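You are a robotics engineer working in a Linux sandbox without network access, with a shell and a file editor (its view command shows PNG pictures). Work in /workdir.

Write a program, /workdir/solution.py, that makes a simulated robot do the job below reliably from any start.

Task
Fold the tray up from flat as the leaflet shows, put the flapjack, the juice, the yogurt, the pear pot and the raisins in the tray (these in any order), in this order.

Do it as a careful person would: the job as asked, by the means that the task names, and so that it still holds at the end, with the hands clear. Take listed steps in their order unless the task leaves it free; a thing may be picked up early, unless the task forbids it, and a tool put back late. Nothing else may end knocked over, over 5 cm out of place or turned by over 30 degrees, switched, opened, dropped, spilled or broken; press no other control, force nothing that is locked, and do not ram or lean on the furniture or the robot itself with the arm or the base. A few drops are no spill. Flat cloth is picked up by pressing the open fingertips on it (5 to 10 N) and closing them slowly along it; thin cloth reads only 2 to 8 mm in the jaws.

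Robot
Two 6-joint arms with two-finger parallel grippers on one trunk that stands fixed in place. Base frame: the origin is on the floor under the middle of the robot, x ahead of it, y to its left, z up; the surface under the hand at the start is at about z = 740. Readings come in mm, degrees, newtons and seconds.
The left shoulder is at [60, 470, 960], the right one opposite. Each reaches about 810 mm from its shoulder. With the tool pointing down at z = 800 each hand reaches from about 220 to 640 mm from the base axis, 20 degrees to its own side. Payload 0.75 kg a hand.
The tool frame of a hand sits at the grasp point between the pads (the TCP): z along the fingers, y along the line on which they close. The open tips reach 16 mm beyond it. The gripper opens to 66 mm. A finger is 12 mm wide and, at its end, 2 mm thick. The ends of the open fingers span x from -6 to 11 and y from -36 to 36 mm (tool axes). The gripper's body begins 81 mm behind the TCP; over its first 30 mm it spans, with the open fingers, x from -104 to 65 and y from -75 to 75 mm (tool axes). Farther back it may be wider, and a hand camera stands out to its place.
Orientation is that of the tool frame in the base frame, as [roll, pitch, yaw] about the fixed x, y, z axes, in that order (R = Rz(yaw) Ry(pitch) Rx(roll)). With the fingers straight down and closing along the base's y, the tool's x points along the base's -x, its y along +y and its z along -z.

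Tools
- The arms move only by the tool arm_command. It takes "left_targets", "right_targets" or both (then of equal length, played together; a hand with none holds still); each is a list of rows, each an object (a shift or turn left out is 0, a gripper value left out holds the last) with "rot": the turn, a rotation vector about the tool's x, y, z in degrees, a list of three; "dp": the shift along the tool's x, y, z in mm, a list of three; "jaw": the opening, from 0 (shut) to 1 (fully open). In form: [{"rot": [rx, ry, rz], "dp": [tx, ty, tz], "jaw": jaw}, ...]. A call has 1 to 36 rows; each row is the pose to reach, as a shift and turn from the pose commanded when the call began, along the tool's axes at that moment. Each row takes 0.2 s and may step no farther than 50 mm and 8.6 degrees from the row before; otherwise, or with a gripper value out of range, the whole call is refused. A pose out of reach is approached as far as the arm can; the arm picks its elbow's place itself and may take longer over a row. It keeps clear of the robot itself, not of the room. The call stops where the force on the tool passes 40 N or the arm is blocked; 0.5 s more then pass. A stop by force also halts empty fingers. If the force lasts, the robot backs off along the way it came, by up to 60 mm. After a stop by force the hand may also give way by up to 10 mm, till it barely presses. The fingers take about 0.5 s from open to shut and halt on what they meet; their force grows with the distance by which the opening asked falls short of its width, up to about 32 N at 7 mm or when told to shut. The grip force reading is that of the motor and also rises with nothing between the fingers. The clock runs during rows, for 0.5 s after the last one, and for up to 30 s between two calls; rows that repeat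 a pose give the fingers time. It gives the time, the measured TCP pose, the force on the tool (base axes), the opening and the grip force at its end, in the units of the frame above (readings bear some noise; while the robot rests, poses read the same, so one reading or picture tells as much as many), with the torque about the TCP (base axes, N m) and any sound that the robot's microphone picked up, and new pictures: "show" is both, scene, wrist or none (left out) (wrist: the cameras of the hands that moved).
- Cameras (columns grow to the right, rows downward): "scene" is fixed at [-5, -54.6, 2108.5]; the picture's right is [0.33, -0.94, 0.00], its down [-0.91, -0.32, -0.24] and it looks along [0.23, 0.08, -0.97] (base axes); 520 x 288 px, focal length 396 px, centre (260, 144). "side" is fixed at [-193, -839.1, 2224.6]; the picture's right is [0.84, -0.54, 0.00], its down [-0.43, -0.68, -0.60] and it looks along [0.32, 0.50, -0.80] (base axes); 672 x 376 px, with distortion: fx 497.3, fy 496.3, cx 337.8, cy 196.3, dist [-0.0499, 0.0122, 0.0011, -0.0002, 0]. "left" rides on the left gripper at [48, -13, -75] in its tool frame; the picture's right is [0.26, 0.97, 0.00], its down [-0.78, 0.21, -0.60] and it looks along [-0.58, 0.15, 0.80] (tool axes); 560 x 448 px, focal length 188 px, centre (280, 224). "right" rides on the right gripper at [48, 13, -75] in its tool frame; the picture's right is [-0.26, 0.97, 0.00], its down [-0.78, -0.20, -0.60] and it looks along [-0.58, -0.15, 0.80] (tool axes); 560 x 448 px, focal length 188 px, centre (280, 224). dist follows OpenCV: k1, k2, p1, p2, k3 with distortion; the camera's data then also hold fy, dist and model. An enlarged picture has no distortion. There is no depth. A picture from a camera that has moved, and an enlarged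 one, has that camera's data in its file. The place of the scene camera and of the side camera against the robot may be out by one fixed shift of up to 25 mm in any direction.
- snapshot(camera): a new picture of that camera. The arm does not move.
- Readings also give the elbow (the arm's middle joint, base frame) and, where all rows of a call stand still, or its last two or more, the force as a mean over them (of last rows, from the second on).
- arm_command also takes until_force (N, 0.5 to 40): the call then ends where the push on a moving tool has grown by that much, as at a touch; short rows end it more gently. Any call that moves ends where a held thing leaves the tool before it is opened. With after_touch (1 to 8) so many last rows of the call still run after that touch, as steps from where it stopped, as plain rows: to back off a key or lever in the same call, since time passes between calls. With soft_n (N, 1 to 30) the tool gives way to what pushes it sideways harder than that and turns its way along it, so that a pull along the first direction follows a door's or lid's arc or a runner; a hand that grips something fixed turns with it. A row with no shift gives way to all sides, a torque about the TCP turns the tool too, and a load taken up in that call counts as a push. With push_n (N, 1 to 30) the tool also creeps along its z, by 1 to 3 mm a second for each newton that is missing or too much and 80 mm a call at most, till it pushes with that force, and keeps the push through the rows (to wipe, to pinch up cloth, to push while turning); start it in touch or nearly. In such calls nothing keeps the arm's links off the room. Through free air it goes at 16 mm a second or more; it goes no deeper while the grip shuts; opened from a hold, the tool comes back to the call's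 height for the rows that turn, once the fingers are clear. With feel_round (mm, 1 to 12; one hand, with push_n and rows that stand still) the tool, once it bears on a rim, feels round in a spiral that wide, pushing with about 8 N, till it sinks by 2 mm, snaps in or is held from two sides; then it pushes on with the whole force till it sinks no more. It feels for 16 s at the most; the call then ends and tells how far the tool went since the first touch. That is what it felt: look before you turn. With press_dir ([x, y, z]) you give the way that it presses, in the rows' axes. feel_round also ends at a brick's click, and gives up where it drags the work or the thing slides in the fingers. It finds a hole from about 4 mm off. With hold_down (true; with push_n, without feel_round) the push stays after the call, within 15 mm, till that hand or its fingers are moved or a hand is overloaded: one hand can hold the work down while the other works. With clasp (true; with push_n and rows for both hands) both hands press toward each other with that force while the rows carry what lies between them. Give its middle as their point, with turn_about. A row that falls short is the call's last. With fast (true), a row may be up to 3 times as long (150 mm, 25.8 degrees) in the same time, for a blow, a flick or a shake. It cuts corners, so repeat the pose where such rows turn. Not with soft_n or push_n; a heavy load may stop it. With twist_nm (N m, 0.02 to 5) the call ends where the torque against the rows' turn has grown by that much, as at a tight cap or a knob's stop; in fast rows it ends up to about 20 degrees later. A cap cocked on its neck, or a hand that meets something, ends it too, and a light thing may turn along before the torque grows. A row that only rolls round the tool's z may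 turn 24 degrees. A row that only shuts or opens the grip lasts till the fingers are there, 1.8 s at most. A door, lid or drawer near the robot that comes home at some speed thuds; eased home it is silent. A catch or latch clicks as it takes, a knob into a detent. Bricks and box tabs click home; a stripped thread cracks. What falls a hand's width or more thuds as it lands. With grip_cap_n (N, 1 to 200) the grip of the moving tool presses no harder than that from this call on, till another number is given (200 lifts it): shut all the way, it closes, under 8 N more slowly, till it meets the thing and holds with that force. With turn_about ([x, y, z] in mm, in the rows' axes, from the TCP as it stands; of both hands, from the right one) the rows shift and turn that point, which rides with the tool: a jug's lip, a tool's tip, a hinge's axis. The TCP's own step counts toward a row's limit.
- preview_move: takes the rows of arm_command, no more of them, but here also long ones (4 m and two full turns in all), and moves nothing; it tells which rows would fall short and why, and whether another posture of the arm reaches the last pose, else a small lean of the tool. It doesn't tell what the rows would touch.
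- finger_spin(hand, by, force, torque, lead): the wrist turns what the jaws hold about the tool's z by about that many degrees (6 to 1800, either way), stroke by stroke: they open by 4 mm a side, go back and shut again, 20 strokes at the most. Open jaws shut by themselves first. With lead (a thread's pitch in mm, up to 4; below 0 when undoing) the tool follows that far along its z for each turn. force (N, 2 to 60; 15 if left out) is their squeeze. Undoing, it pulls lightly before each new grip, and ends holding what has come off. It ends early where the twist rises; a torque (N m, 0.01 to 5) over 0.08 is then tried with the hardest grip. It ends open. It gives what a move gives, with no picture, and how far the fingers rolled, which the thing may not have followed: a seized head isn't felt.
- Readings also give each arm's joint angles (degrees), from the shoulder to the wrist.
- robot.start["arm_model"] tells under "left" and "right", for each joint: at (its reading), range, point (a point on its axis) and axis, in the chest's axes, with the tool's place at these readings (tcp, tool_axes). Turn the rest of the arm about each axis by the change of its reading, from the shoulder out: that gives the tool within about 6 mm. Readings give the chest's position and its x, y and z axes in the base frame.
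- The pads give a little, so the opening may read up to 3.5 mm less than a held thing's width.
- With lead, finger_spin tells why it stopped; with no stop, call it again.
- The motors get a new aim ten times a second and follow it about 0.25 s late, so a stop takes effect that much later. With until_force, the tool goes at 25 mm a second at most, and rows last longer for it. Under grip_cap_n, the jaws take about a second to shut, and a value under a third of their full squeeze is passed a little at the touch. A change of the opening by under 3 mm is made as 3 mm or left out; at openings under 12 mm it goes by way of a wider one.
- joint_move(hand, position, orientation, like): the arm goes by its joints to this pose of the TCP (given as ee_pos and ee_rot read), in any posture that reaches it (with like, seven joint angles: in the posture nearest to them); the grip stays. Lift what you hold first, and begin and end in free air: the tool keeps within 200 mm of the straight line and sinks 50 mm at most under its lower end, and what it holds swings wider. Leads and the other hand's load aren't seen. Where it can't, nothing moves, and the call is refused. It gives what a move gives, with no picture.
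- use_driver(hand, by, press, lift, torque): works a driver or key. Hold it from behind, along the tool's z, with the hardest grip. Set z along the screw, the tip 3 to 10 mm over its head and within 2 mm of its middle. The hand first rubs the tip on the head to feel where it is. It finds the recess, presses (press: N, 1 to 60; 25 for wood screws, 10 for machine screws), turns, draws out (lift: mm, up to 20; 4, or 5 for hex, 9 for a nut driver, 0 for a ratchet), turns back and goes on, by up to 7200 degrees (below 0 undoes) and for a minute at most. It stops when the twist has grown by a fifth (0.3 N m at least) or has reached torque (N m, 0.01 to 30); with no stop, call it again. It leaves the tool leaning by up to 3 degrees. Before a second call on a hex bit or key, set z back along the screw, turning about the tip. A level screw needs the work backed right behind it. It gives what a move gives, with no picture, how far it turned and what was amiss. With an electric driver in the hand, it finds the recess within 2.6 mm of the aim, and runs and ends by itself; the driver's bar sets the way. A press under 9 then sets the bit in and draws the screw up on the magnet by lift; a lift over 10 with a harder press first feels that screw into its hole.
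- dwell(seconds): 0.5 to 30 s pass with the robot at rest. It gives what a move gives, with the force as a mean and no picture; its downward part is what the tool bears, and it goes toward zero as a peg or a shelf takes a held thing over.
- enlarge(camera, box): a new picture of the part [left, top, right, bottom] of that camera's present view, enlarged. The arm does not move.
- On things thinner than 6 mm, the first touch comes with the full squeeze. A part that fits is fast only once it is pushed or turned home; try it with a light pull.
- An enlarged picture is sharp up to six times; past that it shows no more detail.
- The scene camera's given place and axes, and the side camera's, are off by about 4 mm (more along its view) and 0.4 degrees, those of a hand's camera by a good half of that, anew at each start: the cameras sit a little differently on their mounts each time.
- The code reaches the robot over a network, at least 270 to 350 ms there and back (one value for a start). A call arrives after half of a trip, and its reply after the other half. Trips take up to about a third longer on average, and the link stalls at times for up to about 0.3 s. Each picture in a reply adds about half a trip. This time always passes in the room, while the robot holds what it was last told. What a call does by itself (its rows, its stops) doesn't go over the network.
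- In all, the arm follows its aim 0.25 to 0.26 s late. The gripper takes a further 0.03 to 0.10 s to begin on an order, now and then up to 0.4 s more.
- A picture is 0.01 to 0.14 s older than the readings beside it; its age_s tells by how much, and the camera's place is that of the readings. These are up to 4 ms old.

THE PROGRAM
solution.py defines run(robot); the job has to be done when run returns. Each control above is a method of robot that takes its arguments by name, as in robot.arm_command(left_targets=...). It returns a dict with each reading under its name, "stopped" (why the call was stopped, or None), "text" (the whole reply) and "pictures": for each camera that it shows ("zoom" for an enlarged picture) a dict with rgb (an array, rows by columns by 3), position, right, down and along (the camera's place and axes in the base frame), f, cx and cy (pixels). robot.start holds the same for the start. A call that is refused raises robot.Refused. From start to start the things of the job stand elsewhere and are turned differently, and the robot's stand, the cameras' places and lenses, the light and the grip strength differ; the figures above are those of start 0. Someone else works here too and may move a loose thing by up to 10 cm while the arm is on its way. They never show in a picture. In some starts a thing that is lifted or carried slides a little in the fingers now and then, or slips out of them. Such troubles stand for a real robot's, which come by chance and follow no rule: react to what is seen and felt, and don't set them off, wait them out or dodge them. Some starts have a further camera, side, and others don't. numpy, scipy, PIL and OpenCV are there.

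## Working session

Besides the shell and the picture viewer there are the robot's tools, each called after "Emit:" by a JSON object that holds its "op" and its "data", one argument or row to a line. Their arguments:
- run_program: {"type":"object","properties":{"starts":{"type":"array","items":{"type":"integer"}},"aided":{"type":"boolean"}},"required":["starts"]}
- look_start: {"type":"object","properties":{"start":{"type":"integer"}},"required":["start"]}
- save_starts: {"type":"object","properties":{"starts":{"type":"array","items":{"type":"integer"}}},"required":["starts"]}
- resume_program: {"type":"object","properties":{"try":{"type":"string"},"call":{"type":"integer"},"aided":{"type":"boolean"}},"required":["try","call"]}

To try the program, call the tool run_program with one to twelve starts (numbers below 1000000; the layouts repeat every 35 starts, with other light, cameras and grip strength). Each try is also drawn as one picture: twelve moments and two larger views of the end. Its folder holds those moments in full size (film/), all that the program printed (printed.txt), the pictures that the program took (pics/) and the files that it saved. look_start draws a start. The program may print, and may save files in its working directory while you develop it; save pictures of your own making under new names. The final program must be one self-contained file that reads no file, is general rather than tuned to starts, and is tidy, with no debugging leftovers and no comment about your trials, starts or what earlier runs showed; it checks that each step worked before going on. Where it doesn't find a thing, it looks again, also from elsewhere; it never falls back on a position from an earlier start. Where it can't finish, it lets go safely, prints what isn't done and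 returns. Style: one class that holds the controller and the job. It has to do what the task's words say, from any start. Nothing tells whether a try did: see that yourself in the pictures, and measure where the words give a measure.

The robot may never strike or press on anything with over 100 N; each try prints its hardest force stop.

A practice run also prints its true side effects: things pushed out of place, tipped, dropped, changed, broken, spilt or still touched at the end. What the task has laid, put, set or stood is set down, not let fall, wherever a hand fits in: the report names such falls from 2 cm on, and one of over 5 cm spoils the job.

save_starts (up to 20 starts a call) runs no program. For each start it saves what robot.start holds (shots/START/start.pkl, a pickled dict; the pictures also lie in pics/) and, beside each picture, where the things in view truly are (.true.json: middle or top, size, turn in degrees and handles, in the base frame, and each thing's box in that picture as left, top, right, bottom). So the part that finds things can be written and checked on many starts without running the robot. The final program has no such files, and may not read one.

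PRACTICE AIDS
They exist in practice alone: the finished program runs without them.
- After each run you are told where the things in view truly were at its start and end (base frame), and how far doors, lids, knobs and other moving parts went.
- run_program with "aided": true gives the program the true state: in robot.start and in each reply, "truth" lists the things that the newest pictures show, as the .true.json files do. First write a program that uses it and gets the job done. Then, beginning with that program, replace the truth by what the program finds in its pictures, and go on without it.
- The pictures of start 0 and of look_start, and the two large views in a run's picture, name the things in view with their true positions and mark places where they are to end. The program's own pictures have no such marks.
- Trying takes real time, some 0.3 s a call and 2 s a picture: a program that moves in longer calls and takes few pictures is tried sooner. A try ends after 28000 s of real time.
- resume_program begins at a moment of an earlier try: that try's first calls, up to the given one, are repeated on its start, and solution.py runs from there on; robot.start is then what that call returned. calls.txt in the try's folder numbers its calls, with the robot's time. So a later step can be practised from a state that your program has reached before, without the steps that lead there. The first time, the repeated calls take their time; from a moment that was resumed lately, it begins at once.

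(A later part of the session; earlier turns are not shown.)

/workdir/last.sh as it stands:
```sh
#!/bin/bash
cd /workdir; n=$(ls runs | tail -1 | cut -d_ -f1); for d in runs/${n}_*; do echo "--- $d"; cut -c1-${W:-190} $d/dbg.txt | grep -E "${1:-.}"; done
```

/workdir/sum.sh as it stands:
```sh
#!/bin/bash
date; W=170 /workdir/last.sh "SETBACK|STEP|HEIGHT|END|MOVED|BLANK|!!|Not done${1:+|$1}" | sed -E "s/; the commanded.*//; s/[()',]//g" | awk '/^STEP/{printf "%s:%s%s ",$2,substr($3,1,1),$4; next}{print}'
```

Emit:
{"op": "run_program", "data": {
  "starts": [47,49,51,52,54,55,56,57,59,60],
  "aided": true
}}

```text
start 47: the program ran to its end; ended at 1145 s after 547 calls; force stops 0; side effects: none; picture: runs/080_start47/film.png
truly, at the start (base frame, mm): tray middle [372.0, -11.0, 741.0], turned -86.0 degrees; flapjack middle [520.0, -274.0, 751.0], turned 59.0 degrees; tray inside top [376.0, -11.0, 743.0], turned -86.0 degrees; juice middle [460.0, 353.0, 792.0], turned 61.0 degrees; yogurt middle [543.0, -3.0, 783.0], turned -131.0 degrees; pear pot middle [437.0, -279.0, 764.0], turned -81.0 degrees; raisins middle [302.0, 339.0, 776.0], turned 8.0 degrees; tray right outer wall middle [381.0, -151.0, 741.0], turned to 0.0 degrees (shut 90.0, open 0.0); tray right front ear middle [279.0, -161.0, 741.0], turned to 0.0 degrees (shut 90.0, open 0.0); tray right wall top middle [382.0, -180.0, 741.0], turned to 0.0 degrees (shut 90.0, open 0.0); tray left outer wall middle [363.0, 129.0, 741.0], turned to 0.0 degrees (shut 90.0, open 0.0); tray left wall top middle [361.0, 159.0, 741.0], turned to 0.0 degrees (shut 90.0, open 0.0); tray right inner wall middle [384.0, -210.0, 741.0], turned to 0.0 degrees (shut 90.0, open 0.0);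 tray left inner wall middle [359.0, 188.0, 741.0], turned to 0.0 degrees (shut 90.0, open 0.0); tray left front ear middle [261.0, 127.0, 741.0], turned to 0.0 degrees (shut 90.0, open 0.0); tray front wall middle [269.0, -17.0, 741.0], turned to 0.0 degrees (shut 90.0, open 0.0)
truly, at the end (base frame, mm): tray middle [404.0, -40.0, 741.0], turned -85.0 degrees; flapjack middle [403.0, -42.0, 754.0], turned 5.0 degrees; tray inside top [408.0, -39.0, 743.0], turned -85.0 degrees; juice middle [369.0, 14.0, 795.0], turned 4.0 degrees; yogurt middle [384.0, -98.0, 786.0], turned -116.0 degrees; pear pot middle [436.0, -93.0, 767.0], turned -124.0 degrees; raisins middle [428.0, 18.0, 779.0], turned 5.0 degrees; tray right wall top middle [414.0, -149.0, 794.0], turned to 90.8 degrees (shut 90.0, open 0.0); tray right front ear middle [372.0, -153.0, 767.0], turned to 89.6 degrees (shut 90.0, open 0.0); tray right outer wall middle [414.0, -153.0, 768.0], turned to 89.5 degrees (shut 90.0, open 0.0); tray right inner wall middle [413.0, -146.0, 768.0], turned to 88.5 degrees (shut 90.0, open 0.0); tray right back ear middle [456.0, -146.0, 767.0], turned to 89.6 degrees (shut 90.0, open 0.0); tray left wall top middle [394.0, 70.0, 794.0], turned to 91.1 degrees (shut 90.0, open 0.0); tray left outer wall middle [394.0, 73.0, 768.0], turned to 89.5 degrees (shut 90.0, open 0.0); tray left front ear middle [352.0, 66.0, 767.0], turned to 89.6 degrees (shut 90.0, open 0.0); tray left inner wall middle [395.0, 66.0, 768.0], turned to 88.1 degrees (shut 90.0, open 0.0)
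truly, parts that move: tray right outer wall turns from 90 (shut) to 0 (open) degrees: 0 at the start, -0.1 to 90.5 on the way, 89.5 at the end; tray right front ear turns from 90 (shut) to 0 (open) degrees: 0 at the start, -40.7 to 139.4 on the way, 89.6 at the end; tray right wall top turns from 90 (shut) to 0 (open) degrees: 0 at the start, 0 to 98.8 on the way, 90.8 at the end; tray left outer wall turns from 90 (shut) to 0 (open) degrees: 0 at the start, 0 to 90.6 on the way, 89.5 at the end; tray left wall top turns from 90 (shut) to 0 (open) degrees: 0 at the start, 0 to 99.1 on the way, 91.1 at the end; tray right inner wall turns from 90 (shut) to 0 (open) degrees: 0 at the start, 0 to 109.2 on the way, 88.5 at the end; tray left inner wall turns from 90 (shut) to 0 (open) degrees: 0 at the start, 0 to 110 on the way, 88.1 at the end; tray left front ear turns from 90 (shut) to 0 (open) degrees: 0 at the start, -9.9 to 135.7 on the way, 89.6 at the end

start 49: the program ran to its end; ended at 1240 s after 598 calls; force stops 0; side effects: none; picture: runs/080_start49/film.png
truly, at the start (base frame, mm): tray middle [407.0, -75.0, 741.0], turned 75.0 degrees; flapjack middle [542.0, -423.0, 751.0], turned -111.0 degrees; tray inside top [403.0, -74.0, 743.0], turned 75.0 degrees; juice middle [407.0, 271.0, 792.0], turned 146.0 degrees; yogurt middle [424.0, -357.0, 783.0], turned 31.0 degrees; pear pot middle [505.0, -327.0, 764.0], turned 62.0 degrees; raisins middle [335.0, 229.0, 776.0], turned 23.0 degrees; tray right back ear middle [346.0, 91.0, 741.0], turned to 0.0 degrees (shut 90.0, open 0.0); tray right outer wall middle [443.0, 60.0, 741.0], turned to 0.0 degrees (shut 90.0, open 0.0); tray right wall top middle [451.0, 89.0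, 741.0], turned to 0.0 degrees (shut 90.0, open 0.0); tray right inner wall middle [459.0, 117.0, 741.0], turned to 0.0 degrees (shut 90.0, open 0.0); tray back wall middle [308.0, -49.0, 741.0], turned to 0.0 degrees (shut 90.0, open 0.0); tray left front ear middle [468.0, -241.0, 741.0], turned to 0.0 degrees (shut 90.0, open 0.0); tray left inner wall middle [356.0, -268.0, 741.0], turned to 0.0 degrees (shut 90.0, open 0.0); tray right front ear middle [543.0, 38.0, 741.0], turned to 0.0 degrees (shut 90.0, open 0.0); tray left wall top middle [364.0, -239.0, 741.0], turned to 0.0 degrees (shut 90.0, open 0.0)
truly, at the end (base frame, mm): tray middle [399.0, -47.0, 741.0], turned 86.0 degrees; flapjack middle [399.0, -45.0, 754.0], turned 176.0 degrees; tray inside top [395.0, -46.0, 743.0], turned 86.0 degrees; juice middle [374.0, 13.0, 795.0], turned 177.0 degrees; yogurt middle [359.0, -98.0, 786.0], turned 31.0 degrees; pear pot middle [420.0, -102.0, 767.0], turned 18.0 degrees; raisins middle [437.0, 7.0, 779.0], turned -3.0 degrees; tray left wall top middle [392.0, -157.0, 794.0], turned to 90.9 degrees (shut 90.0, open 0.0); tray left outer wall middle [391.0, -160.0, 768.0], turned to 89.5 degrees (shut 90.0, open 0.0); tray left back ear middle [349.0, -154.0, 767.0], turned to 89.6 degrees (shut 90.0, open 0.0); tray left inner wall middle [392.0, -153.0, 768.0], turned to 88.4 degrees (shut 90.0, open 0.0); tray left front ear middle [434.0, -160.0, 767.0], turned to 89.6 degrees (shut 90.0, open 0.0); tray right wall top middle [407.0, 63.0, 794.0], turned to 93.3 degrees (shut 90.0, open 0.0); disposables pack middle [728.0, 545.0, 810.0], turned -92.0 degrees; tray right back ear middle [365.0, 66.0, 767.0], turned to 89.6 degrees (shut 90.0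, open 0.0); tray right outer wall middle [407.0, 67.0, 768.0], turned to 89.5 degrees (shut 90.0, open 0.0)
truly, parts that move: tray right back ear turns from 90 (shut) to 0 (open) degrees: 0 at the start, -51.8 to 139.3 on the way, 89.6 at the end; tray right outer wall turns from 90 (shut) to 0 (open) degrees: 0 at the start, 0 to 90.3 on the way, 89.5 at the end; tray right wall top turns from 90 (shut) to 0 (open) degrees: 0 at the start, 0 to 99.1 on the way, 93.3 at the end; tray right inner wall turns from 90 (shut) to 0 (open) degrees: 0 at the start, 0 to 110.9 on the way, 85.9 at the end; tray back wall turns from 90 (shut) to 0 (open) degrees: 0 at the start, 0 to 152.7 on the way, 89.4 at the end; tray left front ear turns from 90 (shut) to 0 (open) degrees: 0 at the start, -47.6 to 141.4 on the way, 89.6 at the end; tray left inner wall turns from 90 (shut) to 0 (open) degrees: 0 at the start, 0 to 109.4 on the way, 88.4 at the end; tray right front ear turns from 90 (shut) to 0 (open) degrees: 0 at the start, -47.6 to 139.9 on the way, 89.6 at the end

start 51: the program ran to its end; ended at 1303 s after 622 calls; force stops 1, the hardest at 40 N; side effects: none; picture: runs/080_start51/film.png
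truly, at the start (base frame, mm): tray middle [460.0, -167.0, 741.0], turned -96.0 degrees; flapjack middle [638.0, -347.0, 751.0], turned 40.0 degrees; tray inside top [464.0, -168.0, 743.0], turned -96.0 degrees; juice middle [474.0, 314.0, 792.0], turned 172.0 degrees; yogurt middle [616.0, -134.0, 783.0], turned -76.0 degrees; pear pot middle [311.0, -385.0, 764.0], turned 154.0 degrees; raisins middle [559.0, 127.0, 776.0], turned 62.0 degrees; tray right inner wall middle [438.0, -365.0, 741.0], turned to 0.0 degrees (shut 90.0, open 0.0); tray right wall top middle [442.0, -336.0, 741.0], turned to 0.0 degrees (shut 90.0, open 0.0); tray right outer wall middle [445.0, -306.0, 741.0], turned to 0.0 degrees (shut 90.0, open 0.0); tray right back ear middle [546.0, -322.0, 741.0], turned to 0.0 degrees (shut 90.0, open 0.0); tray right front ear middle [343.0, -300.0, 741.0], turned to 0.0 degrees (shut 90.0, open 0.0); tray left front ear middle [375.0, -13.0, 741.0], turned to 0.0 degrees (shut 90.0, open 0.0); tray back wall middle [563.0, -178.0, 741.0], turned to 0.0 degrees (shut 90.0, open 0.0); tray left inner wall middle [482.0, 31.0, 741.0], turned to 0.0 degrees (shut 90.0, open 0.0); tray left wall top middle [479.0, 2.0, 741.0], turned to 0.0 degrees (shut 90.0, open 0.0)
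truly, at the end (base frame, mm): tray middle [401.0, -52.0, 741.0], turned -91.0 degrees; flapjack middle [401.0, -55.0, 754.0], turned -2.0 degrees; tray inside top [405.0, -52.0, 743.0], turned -91.0 degrees; juice middle [369.0, 2.0, 795.0], turned 179.0 degrees; yogurt middle [362.0, -108.0, 786.0], turned -61.0 degrees; pear pot middle [426.0, -108.0, 767.0], turned 110.0 degrees; raisins middle [436.0, 4.0, 779.0], turned 89.0 degrees; tray right wall top middle [398.0, -163.0, 794.0], turned to 89.1 degrees (shut 90.0, open 0.0); tray right outer wall middle [398.0, -166.0, 768.0], turned to 89.5 degrees (shut 90.0, open 0.0); tray right front ear middle [356.0, -162.0, 767.0], turned to 89.6 degrees (shut 90.0, open 0.0); tray right inner wall middle [399.0, -159.0, 768.0], turned to 90.1 degrees (shut 90.0, open 0.0); tray right back ear middle [441.0, -163.0, 767.0], turned to 89.6 degrees (shut 90.0, open 0.0); tray left wall top middle [403.0, 58.0, 794.0], turned to 91.4 degrees (shut 90.0, open 0.0); tray left front ear middle [361.0, 59.0, 767.0], turned to 89.6 degrees (shut 90.0, open 0.0); tray left outer wall middle [403.0, 61.0, 768.0], turned to 89.5 degrees (shut 90.0, open 0.0)
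truly, parts that move: tray right inner wall turns from 90 (shut) to 0 (open) degrees: 0 at the start, 0 to 109.1 on the way, 90.1 at the end; tray right wall top turns from 90 (shut) to 0 (open) degrees: 0 at the start, 0 to 99.4 on the way, 89.1 at the end; tray right outer wall turns from 90 (shut) to 0 (open) degrees: 0 at the start, 0 to 90.4 on the way, 89.5 at the end; tray right back ear turns from 90 (shut) to 0 (open) degrees: 0 at the start, -32 to 139.1 on the way, 89.6 at the end; tray right front ear turns from 90 (shut) to 0 (open) degrees: 0 at the start, -47.2 to 142.6 on the way, 89.6 at the end; tray left front ear turns from 90 (shut) to 0 (open) degrees: 0 at the start, -24.2 to 139 on the way, 89.6 at the end; tray back wall turns from 90 (shut) to 0 (open) degrees: 0 at the start, 0 to 146.7 on the way, 89.4 at the end; tray left inner wall turns from 90 (shut) to 0 (open) degrees: 0 at the start, 0 to 109.8 on the way, 87.9 at the end

start 52: the program ran to its end; ended at 1216 s after 603 calls; force stops 0; side effects: none; picture: runs/080_start52/film.png
truly, at the start (base frame, mm): tray middle [372.0, -17.0, 741.0], turned 71.0 degrees; flapjack middle [545.0, -374.0, 751.0], turned -80.0 degrees; tray inside top [368.0, -15.0, 743.0], turned 71.0 degrees; juice middle [459.0, 252.0, 792.0], turned 32.0 degrees; yogurt middle [430.0, -411.0, 783.0], turned 13.0 degrees; pear pot middle [311.0, -308.0, 764.0], turned 85.0 degrees; raisins middle [232.0, 223.0, 776.0], turned -48.0 degrees; tray back wall middle [275.0, 18.0, 741.0], turned to 0.0 degrees (shut 90.0, open 0.0); tray right outer wall middle [419.0, 115.0, 741.0], turned to 0.0 degrees (shut 90.0, open 0.0); tray right back ear middle [324.0, 153.0, 741.0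], turned to 0.0 degrees (shut 90.0, open 0.0); tray right wall top middle [429.0, 144.0, 741.0], turned to 0.0 degrees (shut 90.0, open 0.0); tray right inner wall middle [438.0, 171.0, 741.0], turned to 0.0 degrees (shut 90.0, open 0.0); tray front wall middle [469.0, -51.0, 741.0], turned to 0.0 degrees (shut 90.0, open 0.0); tray right front ear middle [516.0, 86.0, 741.0], turned to 0.0 degrees (shut 90.0, open 0.0); tray left front ear middle [420.0, -186.0, 741.0], turned to 0.0 degrees (shut 90.0, open 0.0); tray left inner wall middle [306.0, -204.0, 741.0], turned to 0.0 degrees (shut 90.0, open 0.0)
truly, at the end (base frame, mm): tray middle [400.0, -37.0, 741.0], turned 91.0 degrees; flapjack middle [400.0, -38.0, 754.0], turned 2.0 degrees; tray inside top [396.0, -37.0, 743.0], turned 91.0 degrees; juice middle [370.0, 21.0, 795.0], turned 2.0 degrees; yogurt middle [370.0, -93.0, 786.0], turned 13.0 degrees; pear pot middle [429.0, -95.0, 767.0], turned -5.0 degrees; raisins middle [429.0, 20.0, 779.0], turned -89.0 degrees; tray left wall top middle [403.0, -147.0, 794.0], turned to 90.3 degrees (shut 90.0, open 0.0); tray left back ear middle [361.0, -148.0, 767.0], turned to 89.6 degrees (shut 90.0, open 0.0); tray left outer wall middle [403.0, -150.0, 768.0], turned to 89.5 degrees (shut 90.0, open 0.0); tray left inner wall middle [403.0, -143.0, 768.0], turned to 88.9 degrees (shut 90.0, open 0.0); tray left front ear middle [445.0, -146.0, 767.0], turned to 89.6 degrees (shut 90.0, open 0.0); tray right wall top middle [397.0, 74.0, 794.0], turned to 90.0 degrees (shut 90.0, open 0.0); tray right outer wall middle [397.0, 77.0, 768.0], turned to 89.5 degrees (shut 90.0, open 0.0); tray right back ear middle [355.0, 72.0, 767.0], turned to 89.6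 degrees (shut 90.0, open 0.0); tray right inner wall middle [397.0, 70.0, 768.0], turned to 89.2 degrees (shut 90.0, open 0.0)
truly, parts that move: tray back wall turns from 90 (shut) to 0 (open) degrees: 0 at the start, 0 to 150 on the way, 89.4 at the end; tray right outer wall turns from 90 (shut) to 0 (open) degrees: 0 at the start, 0 to 91.3 on the way, 89.5 at the end; tray right back ear turns from 90 (shut) to 0 (open) degrees: 0 at the start, -20.9 to 137.5 on the way, 89.6 at the end; tray right wall top turns from 90 (shut) to 0 (open) degrees: 0 at the start, 0 to 98.8 on the way, 90 at the end; tray right inner wall turns from 90 (shut) to 0 (open) degrees: 0 at the start, 0 to 109.4 on the way, 89.2 at the end; tray front wall turns from 90 (shut) to 0 (open) degrees: 0 at the start, 0 to 146.8 on the way, 89.4 at the end; tray right front ear turns from 90 (shut) to 0 (open) degrees: 0 at the start, -27.9 to 138.8 on the way, 89.6 at the end; tray left front ear turns from 90 (shut) to 0 (open) degrees: 0 at the start, -34 to 139.1 on the way, 89.6 at the end

start 54: the program ran to its end; ended at 1205 s after 573 calls; force stops 0; side effects: none; picture: runs/080_start54/film.png
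truly, at the start (base frame, mm): tray middle [448.0, -37.0, 741.0], turned -94.0 degrees; flapjack middle [368.0, -350.0, 751.0], turned 151.0 degrees; tray inside top [452.0, -37.0, 743.0], turned -94.0 degrees; juice middle [297.0, 286.0, 792.0], turned -144.0 degrees; yogurt middle [599.0, -158.0, 783.0], turned 28.0 degrees; pear pot middle [498.0, -467.0, 764.0], turned 61.0 degrees; raisins middle [263.0, 116.0, 776.0], turned 47.0 degrees; tray left front ear middle [356.0, 114.0, 741.0], turned to 0.0 degrees (shut 90.0, open 0.0); tray left outer wall middle [457.0, 103.0, 741.0], turned to 0.0 degrees (shut 90.0, open 0.0); tray left wall top middle [459.0, 132.0, 741.0], turned to 0.0 degrees (shut 90.0, open 0.0); tray left inner wall middle [461.0, 162.0, 741.0], turned to 0.0 degrees (shut 90.0, open 0.0); tray front wall middle [345.0, -30.0, 741.0], turned to 0.0 degrees (shut 90.0, open 0.0); tray right inner wall middle [434.0, -236.0, 741.0], turned to 0.0 degrees (shut 90.0, open 0.0); tray left back ear middle [559.0, 100.0, 741.0], turned to 0.0 degrees (shut 90.0, open 0.0); tray right front ear middle [337.0, -174.0, 741.0], turned to 0.0 degrees (shut 90.0, open 0.0); tray right wall top middle [436.0, -207.0, 741.0], turned to 0.0 degrees (shut 90.0, open 0.0)
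truly, at the end (base frame, mm): tray middle [398.0, -41.0, 741.0], turned -93.0 degrees; flapjack middle [397.0, -41.0, 754.0], turned 178.0 degrees; tray inside top [402.0, -41.0, 743.0], turned -93.0 degrees; juice middle [370.0, 16.0, 795.0], turned 177.0 degrees; yogurt middle [361.0, -94.0, 786.0], turned 26.0 degrees; pear pot middle [420.0, -99.0, 767.0], turned 16.0 degrees; raisins middle [433.0, 17.0, 779.0], turned 88.0 degrees; tray right wall top middle [393.0, -151.0, 794.0], turned to 90.3 degrees (shut 90.0, open 0.0); tray right outer wall middle [392.0, -155.0, 768.0], turned to 89.5 degrees (shut 90.0, open 0.0); tray right front ear middle [350.0, -149.0, 767.0], turned to 89.6 degrees (shut 90.0, open 0.0); tray right inner wall middle [393.0, -147.0, 768.0], turned to 88.9 degrees (shut 90.0, open 0.0); tray right back ear middle [435.0, -153.0, 767.0], turned to 89.6 degrees (shut 90.0, open 0.0); tray left wall top middle [403.0, 69.0, 795.0], turned to 88.5 degrees (shut 90.0, open 0.0); tray left front ear middle [361.0, 71.0, 767.0], turned to 89.6 degrees (shut 90.0, open 0.0); tray left outer wall middle [403.0, 72.0, 768.0], turned to 89.5 degrees (shut 90.0, open 0.0); tray left inner wall middle [403.0, 65.0, 768.0], turned to 90.7 degrees (shut 90.0, open 0.0)
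truly, parts that move: tray left front ear turns from 90 (shut) to 0 (open) degrees: 0 at the start, -23.6 to 137.7 on the way, 89.6 at the end; tray left outer wall turns from 90 (shut) to 0 (open) degrees: 0 at the start, 0 to 90.7 on the way, 89.5 at the end; tray left wall top turns from 90 (shut) to 0 (open) degrees: 0 at the start, 0 to 99.4 on the way, 88.5 at the end; tray left inner wall turns from 90 (shut) to 0 (open) degrees: 0 at the start, 0 to 109.4 on the way, 90.7 at the end; tray front wall turns from 90 (shut) to 0 (open) degrees: 0 at the start, 0 to 151.1 on the way, 89.4 at the end; tray right inner wall turns from 90 (shut) to 0 (open) degrees: 0 at the start, 0 to 107.2 on the way, 88.9 at the end; tray left back ear turns from 90 (shut) to 0 (open) degrees: 0 at the start, -21.1 to 134.3 on the way, 89.6 at the end; tray right front ear turns from 90 (shut) to 0 (open) degrees: 0 at the start, -46.2 to 140.9 on the way, 89.6 at the end

start 55: the program ran to its end; ended at 1178 s after 563 calls; force stops 0; side effects: none; picture: runs/080_start55/film.png
truly, at the start (base frame, mm): tray middle [442.0, -29.0, 741.0], turned -75.0 degrees; flapjack middle [656.0, -207.0, 751.0], turned 21.0 degrees; tray inside top [446.0, -28.0, 743.0], turned -75.0 degrees; juice middle [299.0, 339.0, 792.0], turned -116.0 degrees; yogurt middle [344.0, -278.0, 783.0], turned 60.0 degrees; pear pot middle [607.0, -385.0, 764.0], turned 50.0 degrees; raisins middle [501.0, 314.0, 776.0], turned -119.0 degrees; tray right front ear middle [381.0, -195.0, 741.0], turned to 0.0 degrees (shut 90.0, open 0.0); tray right outer wall middle [478.0, -164.0, 741.0], turned to 0.0 degrees (shut 90.0, open 0.0); tray right wall top middle [486.0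, -193.0, 741.0], turned to 0.0 degrees (shut 90.0, open 0.0); tray front wall middle [342.0, -55.0, 741.0], turned to 0.0 degrees (shut 90.0, open 0.0); tray right inner wall middle [493.0, -222.0, 741.0], turned to 0.0 degrees (shut 90.0, open 0.0); tray left front ear middle [307.0, 84.0, 741.0], turned to 0.0 degrees (shut 90.0, open 0.0); tray right back ear middle [577.0, -142.0, 741.0], turned to 0.0 degrees (shut 90.0, open 0.0); tray left outer wall middle [406.0, 106.0, 741.0], turned to 0.0 degrees (shut 90.0, open 0.0); tray left wall top middle [399.0, 135.0, 741.0], turned to 0.0 degrees (shut 90.0, open 0.0)
truly, at the end (base frame, mm): tray middle [391.0, -39.0, 741.0], turned -90.0 degrees; flapjack middle [390.0, -39.0, 754.0], turned -1.0 degrees; tray inside top [395.0, -39.0, 743.0], turned -90.0 degrees; juice middle [358.0, 15.0, 795.0], turned -90.0 degrees; yogurt middle [360.0, -91.0, 786.0], turned 60.0 degrees; pear pot middle [417.0, -96.0, 767.0], turned 4.0 degrees; raisins middle [424.0, 18.0, 779.0], turned -90.0 degrees; tray right wall top middle [390.0, -149.0, 794.0], turned to 91.2 degrees (shut 90.0, open 0.0); tray right outer wall middle [390.0, -153.0, 768.0], turned to 89.5 degrees (shut 90.0, open 0.0); tray right front ear middle [348.0, -149.0, 767.0], turned to 89.6 degrees (shut 90.0, open 0.0); tray right inner wall middle [390.0, -145.0, 768.0], turned to 88.0 degrees (shut 90.0, open 0.0); tray right back ear middle [433.0, -149.0, 767.0], turned to 89.6 degrees (shut 90.0, open 0.0); tray left wall top middle [391.0, 71.0, 794.0], turned to 91.3 degrees (shut 90.0, open 0.0); tray left outer wall middle [391.0, 74.0, 768.0], turned to 89.5 degrees (shut 90.0, open 0.0); tray left front ear middle [349.0, 71.0, 767.0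], turned to 89.6 degrees (shut 90.0, open 0.0); tray left inner wall middle [391.0, 67.0, 768.0], turned to 87.9 degrees (shut 90.0, open 0.0)
truly, parts that move: tray right front ear turns from 90 (shut) to 0 (open) degrees: 0 at the start, -49 to 142.5 on the way, 89.6 at the end; tray right outer wall turns from 90 (shut) to 0 (open) degrees: 0 at the start, 0 to 90.5 on the way, 89.5 at the end; tray right wall top turns from 90 (shut) to 0 (open) degrees: 0 at the start, 0 to 98.2 on the way, 91.2 at the end; tray front wall turns from 90 (shut) to 0 (open) degrees: 0 at the start, 0 to 151.9 on the way, 89.4 at the end; tray right inner wall turns from 90 (shut) to 0 (open) degrees: 0 at the start, 0 to 110.4 on the way, 88 at the end; tray left front ear turns from 90 (shut) to 0 (open) degrees: 0 at the start, -25.4 to 139.3 on the way, 89.6 at the end; tray right back ear turns from 90 (shut) to 0 (open) degrees: 0 at the start, -34.6 to 139.4 on the way, 89.6 at the end; tray left outer wall turns from 90 (shut) to 0 (open) degrees: 0 at the start, 0 to 90 on the way, 89.5 at the end

start 56: the program ran to its end; ended at 1177 s after 568 calls; force stops 0; side effects: none; picture: runs/080_start56/film.png
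truly, at the start (base frame, mm): tray middle [495.0, 23.0, 741.0], turned -75.0 degrees; flapjack middle [654.0, -282.0, 751.0], turned -169.0 degrees; tray inside top [499.0, 24.0, 743.0], turned -75.0 degrees; juice middle [393.0, 293.0, 792.0], turned -29.0 degrees; yogurt middle [574.0, -377.0, 783.0], turned 99.0 degrees; pear pot middle [435.0, -371.0, 764.0], turned 51.0 degrees; raisins middle [492.0, 333.0, 776.0], turned 133.0 degrees; tray left front ear middle [360.0, 136.0, 741.0], turned to 0.0 degrees (shut 90.0, open 0.0); tray left outer wall middle [459.0, 158.0, 741.0], turned to 0.0 degrees (shut 90.0, open 0.0); tray left wall top middle [451.0, 187.0, 741.0], turned to 0.0 degrees (shut 90.0, open 0.0); tray left inner wall middle [444.0, 215.0, 741.0], turned to 0.0 degrees (shut 90.0, open 0.0); tray front wall middle [395.0, -4.0, 741.0], turned to 0.0 degrees (shut 90.0, open 0.0); tray left back ear middle [556.0, 188.0, 741.0], turned to 0.0 degrees (shut 90.0, open 0.0); tray back wall middle [595.0, 49.0, 741.0], turned to 0.0 degrees (shut 90.0, open 0.0); tray right front ear middle [434.0, -143.0, 741.0], turned to 0.0 degrees (shut 90.0, open 0.0); tray right outer wall middle [531.0, -113.0, 741.0], turned to 0.0 degrees (shut 90.0, open 0.0)
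truly, at the end (base frame, mm): tray middle [397.0, -30.0, 741.0], turned -87.0 degrees; flapjack middle [395.0, -32.0, 754.0], turned -179.0 degrees; tray inside top [401.0, -30.0, 743.0], turned -87.0 degrees; juice middle [361.0, 24.0, 795.0], turned 2.0 degrees; yogurt middle [371.0, -89.0, 786.0], turned 99.0 degrees; pear pot middle [431.0, -78.0, 767.0], turned 48.0 degrees; raisins middle [423.0, 23.0, 779.0], turned 92.0 degrees; tray right wall top middle [402.0, -140.0, 794.0], turned to 90.7 degrees (shut 90.0, open 0.0); tray right front ear middle [360.0, -142.0, 767.0], turned to 89.6 degrees (shut 90.0, open 0.0); tray right outer wall middle [402.0, -144.0, 768.0], turned to 89.5 degrees (shut 90.0, open 0.0); tray right inner wall middle [402.0, -136.0, 768.0], turned to 88.5 degrees (shut 90.0, open 0.0); tray right back ear middle [444.0, -138.0, 767.0], turned to 89.6 degrees (shut 90.0, open 0.0); tray left wall top middle [391.0, 80.0, 794.0], turned to 90.4 degrees (shut 90.0, open 0.0); tray left outer wall middle [391.0, 83.0, 768.0], turned to 89.5 degrees (shut 90.0, open 0.0); tray left front ear middle [349.0, 78.0, 767.0], turned to 89.6 degrees (shut 90.0, open 0.0); tray left inner wall middle [392.0, 76.0, 768.0], turned to 88.8 degrees (shut 90.0, open 0.0)
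truly, parts that move: tray left front ear turns from 90 (shut) to 0 (open) degrees: 0 at the start, -19.1 to 138.7 on the way, 89.6 at the end; tray left outer wall turns from 90 (shut) to 0 (open) degrees: 0 at the start, 0 to 91.6 on the way, 89.5 at the end; tray left wall top turns from 90 (shut) to 0 (open) degrees: 0 at the start, 0 to 98.2 on the way, 90.4 at the end; tray left inner wall turns from 90 (shut) to 0 (open) degrees: 0 at the start, 0 to 108.8 on the way, 88.8 at the end; tray front wall turns from 90 (shut) to 0 (open) degrees: 0 at the start, 0 to 149.3 on the way, 89.4 at the end; tray left back ear turns from 90 (shut) to 0 (open) degrees: 0 at the start, -27.9 to 137.7 on the way, 89.6 at the end; tray back wall turns from 90 (shut) to 0 (open) degrees: 0 at the start, -0.1 to 146.7 on the way, 89.4 at the end; tray right front ear turns from 90 (shut) to 0 (open) degrees: 0 at the start, -39 to 138.1 on the way, 89.6 at the end

start 57: the program ran to its end; ended at 1158 s after 536 calls; force stops 0; side effects: none; picture: runs/080_start57/film.png
truly, at the start (base frame, mm): tray middle [353.0, -89.0, 741.0], turned -91.0 degrees; flapjack middle [492.0, -375.0, 751.0], turned -85.0 degrees; tray inside top [357.0, -89.0, 743.0], turned -91.0 degrees; juice middle [315.0, 308.0, 792.0], turned 17.0 degrees; yogurt middle [609.0, -227.0, 783.0], turned -33.0 degrees; pear pot middle [291.0, -379.0, 764.0], turned 122.0 degrees; raisins middle [599.0, -131.0, 776.0], turned 11.0 degrees; tray right inner wall middle [351.0, -288.0, 741.0], turned to 0.0 degrees (shut 90.0, open 0.0); tray right wall top middle [351.0, -259.0, 741.0], turned to 0.0 degrees (shut 90.0, open 0.0); tray right outer wall middle [351.0, -229.0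, 741.0], turned to 0.0 degrees (shut 90.0, open 0.0); tray left outer wall middle [354.0, 51.0, 741.0], turned to 0.0 degrees (shut 90.0, open 0.0); tray left wall top middle [354.0, 81.0, 741.0], turned to 0.0 degrees (shut 90.0, open 0.0); tray right back ear middle [453.0, -234.0, 741.0], turned to 0.0 degrees (shut 90.0, open 0.0); tray left inner wall middle [354.0, 110.0, 741.0], turned to 0.0 degrees (shut 90.0, open 0.0); tray right front ear middle [249.0, -232.0, 741.0], turned to 0.0 degrees (shut 90.0, open 0.0); tray left front ear middle [252.0, 56.0, 741.0], turned to 0.0 degrees (shut 90.0, open 0.0)
truly, at the end (base frame, mm): tray middle [395.0, -29.0, 741.0], turned -94.0 degrees; flapjack middle [396.0, -29.0, 754.0], turned -4.0 degrees; tray inside top [399.0, -29.0, 743.0], turned -94.0 degrees; juice middle [431.0, 26.0, 795.0], turned -4.0 degrees; yogurt middle [370.0, 31.0, 786.0], turned -33.0 degrees; pear pot middle [416.0, -84.0, 767.0], turned 79.0 degrees; raisins middle [356.0, -81.0, 779.0], turned 87.0 degrees; tray right wall top middle [387.0, -139.0, 794.0], turned to 91.1 degrees (shut 90.0, open 0.0); tray right outer wall middle [387.0, -142.0, 768.0], turned to 89.5 degrees (shut 90.0, open 0.0); tray right front ear middle [345.0, -136.0, 767.0], turned to 89.6 degrees (shut 90.0, open 0.0); tray right inner wall middle [388.0, -135.0, 768.0], turned to 88.1 degrees (shut 90.0, open 0.0); tray right back ear middle [430.0, -142.0, 767.0], turned to 89.6 degrees (shut 90.0, open 0.0); tray left wall top middle [402.0, 81.0, 794.0], turned to 91.1 degrees (shut 90.0, open 0.0); tray left front ear middle [360.0, 84.0, 767.0], turned to 89.6 degrees (shut 90.0, open 0.0); disposables pack middle [715.0, 499.0, 810.0], turned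 -91.0 degrees; tray left outer wall middle [402.0, 84.0, 768.0], turned to 89.5 degrees (shut 90.0, open 0.0)
truly, parts that move: tray right inner wall turns from 90 (shut) to 0 (open) degrees: 0 at the start, 0 to 109.5 on the way, 88.1 at the end; tray right wall top turns from 90 (shut) to 0 (open) degrees: 0 at the start, 0 to 98.9 on the way, 91.1 at the end; tray right outer wall turns from 90 (shut) to 0 (open) degrees: 0 at the start, 0 to 90.5 on the way, 89.5 at the end; tray left outer wall turns from 90 (shut) to 0 (open) degrees: 0 at the start, 0 to 90.6 on the way, 89.5 at the end; tray left wall top turns from 90 (shut) to 0 (open) degrees: 0 at the start, 0 to 99.2 on the way, 91.1 at the end; tray right back ear turns from 90 (shut) to 0 (open) degrees: 0 at the start, -38.8 to 139.8 on the way, 89.6 at the end; tray left inner wall turns from 90 (shut) to 0 (open) degrees: 0 at the start, 0 to 109.8 on the way, 88.2 at the end; tray right front ear turns from 90 (shut) to 0 (open) degrees: 0 at the start, -50.9 to 140 on the way, 89.6 at the end

start 59: the program ran to its end; ended at 1174 s after 554 calls; force stops 0; side effects: none; picture: runs/080_start59/film.png
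truly, at the start (base frame, mm): tray middle [436.0, -201.0, 741.0], turned -90.0 degrees; flapjack middle [611.0, -511.0, 751.0], turned -115.0 degrees; tray inside top [440.0, -201.0, 743.0], turned -90.0 degrees; juice middle [348.0, 199.0, 792.0], turned -65.0 degrees; yogurt middle [593.0, -320.0, 783.0], turned -169.0 degrees; pear pot middle [277.0, -438.0, 764.0], turned 44.0 degrees; raisins middle [339.0, 90.0, 776.0], turned -152.0 degrees; tray right wall top middle [437.0, -371.0, 741.0], turned to 0.0 degrees (shut 90.0, open 0.0); tray right inner wall middle [437.0, -401.0, 741.0], turned to 0.0 degrees (shut 90.0, open 0.0); tray right front ear middle [335.0, -346.0, 741.0], turned to 0.0 degrees (shut 90.0, open 0.0); tray right outer wall middle [436.0, -341.0, 741.0], turned to 0.0 degrees (shut 90.0, open 0.0); tray right back ear middle [538.0, -345.0, 741.0], turned to 0.0 degrees (shut 90.0, open 0.0); tray front wall middle [332.0, -202.0, 741.0], turned to 0.0 degrees (shut 90.0, open 0.0); tray back wall middle [539.0, -201.0, 741.0], turned to 0.0 degrees (shut 90.0, open 0.0); tray left front ear middle [333.0, -58.0, 741.0], turned to 0.0 degrees (shut 90.0, open 0.0); tray left inner wall middle [434.0, -2.0, 741.0], turned to 0.0 degrees (shut 90.0, open 0.0)
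truly, at the end (base frame, mm): tray middle [387.0, -40.0, 741.0], turned -91.0 degrees; flapjack middle [384.0, -39.0, 754.0], turned 179.0 degrees; tray inside top [391.0, -40.0, 743.0], turned -91.0 degrees; juice middle [358.0, 14.0, 795.0], turned -91.0 degrees; yogurt middle [348.0, -95.0, 786.0], turned -170.0 degrees; pear pot middle [411.0, -97.0, 767.0], turned 0.0 degrees; raisins middle [417.0, 13.0, 779.0], turned 179.0 degrees; tray right wall top middle [385.0, -150.0, 795.0], turned to 88.4 degrees (shut 90.0, open 0.0); tray right outer wall middle [385.0, -153.0, 768.0], turned to 89.5 degrees (shut 90.0, open 0.0); tray right front ear middle [342.0, -149.0, 767.0], turned to 89.6 degrees (shut 90.0, open 0.0); tray right inner wall middle [385.0, -146.0, 768.0], turned to 90.8 degrees (shut 90.0, open 0.0); tray right back ear middle [427.0, -151.0, 767.0], turned to 89.6 degrees (shut 90.0, open 0.0); tray left wall top middle [389.0, 71.0, 794.0], turned to 90.3 degrees (shut 90.0, open 0.0); tray left front ear middle [346.0, 71.0, 767.0], turned to 89.6 degrees (shut 90.0, open 0.0); tray left outer wall middle [389.0, 74.0, 768.0], turned to 89.5 degrees (shut 90.0, open 0.0); tray left inner wall middle [389.0, 67.0, 768.0], turned to 88.9 degrees (shut 90.0, open 0.0)
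truly, parts that move: tray right wall top turns from 90 (shut) to 0 (open) degrees: 0 at the start, 0 to 99.2 on the way, 88.4 at the end; tray right inner wall turns from 90 (shut) to 0 (open) degrees: 0 at the start, 0 to 109.4 on the way, 90.8 at the end; tray right front ear turns from 90 (shut) to 0 (open) degrees: 0 at the start, -45.7 to 140 on the way, 89.6 at the end; tray right outer wall turns from 90 (shut) to 0 (open) degrees: 0 at the start, -0.1 to 90.5 on the way, 89.5 at the end; tray right back ear turns from 90 (shut) to 0 (open) degrees: 0 at the start, -34.3 to 141.4 on the way, 89.6 at the end; tray front wall turns from 90 (shut) to 0 (open) degrees: 0 at the start, 0 to 151 on the way, 89.4 at the end; tray back wall turns from 90 (shut) to 0 (open) degrees: 0 at the start, 0 to 146.8 on the way, 89.4 at the end; tray left front ear turns from 90 (shut) to 0 (open) degrees: 0 at the start, -23.4 to 139.7 on the way, 89.6 at the end

start 60: the program ran to its end; ended at 1223 s after 589 calls; force stops 0; side effects: none; picture: runs/080_start60/film.png
truly, at the start (base frame, mm): tray middle [432.0, -184.0, 741.0], turned -74.0 degrees; flapjack middle [586.0, -434.0, 751.0], turned -108.0 degrees; tray inside top [436.0, -183.0, 743.0], turned -74.0 degrees; juice middle [438.0, 199.0, 792.0], turned -11.0 degrees; yogurt middle [535.0, -538.0, 783.0], turned 129.0 degrees; pear pot middle [388.0, -462.0, 764.0], turned -121.0 degrees; raisins middle [361.0, 227.0, 776.0], turned 111.0 degrees; tray left front ear middle [295.0, -73.0, 741.0], turned to 0.0 degrees (shut 90.0, open 0.0); tray left inner wall middle [378.0, 8.0, 741.0], turned to 0.0 degrees (shut 90.0, open 0.0); tray right front ear middle [373.0,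 -351.0, 741.0], turned to 0.0 degrees (shut 90.0, open 0.0); tray left wall top middle [386.0, -21.0, 741.0], turned to 0.0 degrees (shut 90.0, open 0.0); tray left outer wall middle [394.0, -49.0, 741.0], turned to 0.0 degrees (shut 90.0, open 0.0); tray right wall top middle [478.0, -348.0, 741.0], turned to 0.0 degrees (shut 90.0, open 0.0); tray right outer wall middle [470.0, -319.0, 741.0], turned to 0.0 degrees (shut 90.0, open 0.0); tray right inner wall middle [486.0, -376.0, 741.0], turned to 0.0 degrees (shut 90.0, open 0.0); tray front wall middle [333.0, -212.0, 741.0], turned to 0.0 degrees (shut 90.0, open 0.0)
truly, at the end (base frame, mm): tray middle [401.0, -29.0, 741.0], turned -89.0 degrees; flapjack middle [400.0, -31.0, 754.0], turned -179.0 degrees; tray inside top [405.0, -29.0, 743.0], turned -89.0 degrees; juice middle [367.0, 23.0, 795.0], turned 1.0 degrees; yogurt middle [372.0, -86.0, 786.0], turned 133.0 degrees; pear pot middle [430.0, -77.0, 767.0], turned -175.0 degrees; raisins middle [433.0, 26.0, 779.0], turned 90.0 degrees; tray right wall top middle [402.0, -139.0, 794.0], turned to 89.3 degrees (shut 90.0, open 0.0); tray right front ear middle [360.0, -140.0, 767.0], turned to 89.6 degrees (shut 90.0, open 0.0); tray right outer wall middle [402.0, -143.0, 768.0], turned to 89.5 degrees (shut 90.0, open 0.0); tray right inner wall middle [402.0, -135.0, 768.0], turned to 89.9 degrees (shut 90.0, open 0.0); tray right back ear middle [445.0, -139.0, 767.0], turned to 89.6 degrees (shut 90.0, open 0.0); tray left wall top middle [400.0, 81.0, 794.0], turned to 91.5 degrees (shut 90.0, open 0.0); tray left outer wall middle [400.0, 85.0, 768.0], turned to 89.5 degrees (shut 90.0, open 0.0); tray left front ear middle [357.0, 81.0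, 767.0], turned to 89.6 degrees (shut 90.0, open 0.0); tray left inner wall middle [400.0, 77.0, 768.0], turned to 87.7 degrees (shut 90.0, open 0.0)
truly, parts that move: tray left front ear turns from 90 (shut) to 0 (open) degrees: 0 at the start, -25.8 to 141.1 on the way, 89.6 at the end; tray left inner wall turns from 90 (shut) to 0 (open) degrees: 0 at the start, 0 to 109.6 on the way, 87.7 at the end; tray right front ear turns from 90 (shut) to 0 (open) degrees: 0 at the start, -49.7 to 141.3 on the way, 89.6 at the end; tray left wall top turns from 90 (shut) to 0 (open) degrees: 0 at the start, 0 to 99 on the way, 91.5 at the end; tray left outer wall turns from 90 (shut) to 0 (open) degrees: 0 at the start, 0 to 90 on the way, 89.5 at the end; tray right wall top turns from 90 (shut) to 0 (open) degrees: 0 at the start, 0 to 98.5 on the way, 89.3 at the end; tray right outer wall turns from 90 (shut) to 0 (open) degrees: 0 at the start, 0 to 90.4 on the way, 89.5 at the end; tray right inner wall turns from 90 (shut) to 0 (open) degrees: 0 at the start, 0 to 109.3 on the way, 89.9 at the end
```

```bash
cd /workdir && ./sum.sh | grep -v -E "BLANK|HEIGHT 2" | sed 's/lift_ear:r1 start_wall:r1 raise_wall:r1 lift_ear:r-1 start_wall:r-1 raise_wall:r-1/WALLS/; s/fold_ear:r1 fold_ear:r-1 fold_ear:l1 fold_ear:l-1/EARS/' | cut -c1-420
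```

```text
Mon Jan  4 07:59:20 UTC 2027
--- runs/080_start47
MOVED flapjack [ 517.3 -272.4  751. ] [ 463.4 -298.2  751. ]
MOVED flapjack [ 463.4 -298.2  751. ] [ 453.9 -302.6  751. ]
WALLS EARS lift_flap:l raise_end:l lock_end:l    !! 357 heard: click click
lift_flap:r raise_end:r lock_end:r    !! 432 heard: click click
END {flapjack pear pot raisins yogurt juice} None 1145.0
--- runs/080_start49
MOVED pear pot [ 301.3 -359.5  764. ] [ 333.  -422.8  764. ]
WALLS EARS lift_flap:l raise_end:l lock_end:l    !! 390 heard: click click
lift_flap:r raise_end:r lock_end:r    !! 481 heard: click click
END {flapjack juice pear pot yogurt raisins} None 1239.7
--- runs/080_start51
MOVED flapjack [ 631.8 -346.5  751. ] [ 632.6 -413.8  751. ]
WALLS EARS lift_flap:l raise_end:l lock_end:l    !! 395 stopped in row 27 left hand: the held thing left the tool
   !! 403 heard: click click
lift_flap:r raise_end:r lock_end:r    !! 476 stopped in row 2 left hand: the force on the tool passed its limit at 40 N the readings are from after the stop
SETBACK a move ended early: stopped in row 2 left hand: the force on the tool passed its limit at 40 N the readings are from after the stop
lock_end:r    !! 505 heard: click click
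END {flapjack raisins pear pot juice yogurt} a move ended early: stopped in row 2 left hand: the force on the tool passed its limit at 40 N the readings 
--- runs/080_start52
WALLS EARS lift_flap:l raise_end:l lock_end:l    !! 411 heard: click click
lift_flap:r raise_end:r lock_end:r    !! 488 heard: click click
END {raisins flapjack pear pot yogurt juice} None 1215.5
--- runs/080_start54
WALLS EARS lift_flap:l raise_end:l lock_end:l    !! 382 heard: click click
lift_flap:r raise_end:r lock_end:r    !! 457 heard: click click
END {flapjack yogurt pear pot raisins juice} None 1205.1
--- runs/080_start55
WALLS EARS lift_flap:l raise_end:l lock_end:l    !! 373 heard: click click
lift_flap:r raise_end:r lock_end:r    !! 448 heard: click click
END {pear pot flapjack yogurt juice raisins} None 1178.2
--- runs/080_start56
WALLS EARS lift_flap:l raise_end:l lock_end:l    !! 377 heard: click click
lift_flap:r raise_end:r lock_end:r    !! 452 heard: click click
END {flapjack juice yogurt pear pot raisins} None 1176.4
--- runs/080_start57
WALLS EARS lift_flap:l raise_end:l lock_end:l    !! 344 heard: click click
lift_flap:r raise_end:r lock_end:r    !! 414 stopped in row 27 right hand: the held thing left the tool
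   !! 420 heard: click click
END {flapjack pear pot yogurt juice raisins} None 1157.8
--- runs/080_start59
WALLS EARS lift_flap:l raise_end:l lock_end:l    !! 359 heard: click click
lift_flap:r raise_end:r lock_end:r    !! 435 heard: click click
END {raisins pear pot flapjack juice yogurt} None 1174.2
--- runs/080_start60
MOVED juice [437.1 191.8 792.5] [435.  203.  792.5]
WALLS EARS lift_flap:l raise_end:l lock_end:l    !! 363 heard: click click
lift_flap:r raise_end:r lock_end:r    !! 437 heard: click click
   !! 495 stopped in row 4 right hand: the held thing left the tool
SETBACK a move ended early: stopped in row 4 right hand: the held thing left the tool
MOVED pear pot [ 440.1 -619.8  764. ] [430.8 -79.5 764. ]
END {flapjack juice pear pot raisins yogurt} a move ended early: stopped in row 4 right hand: the held thing left the tool
```

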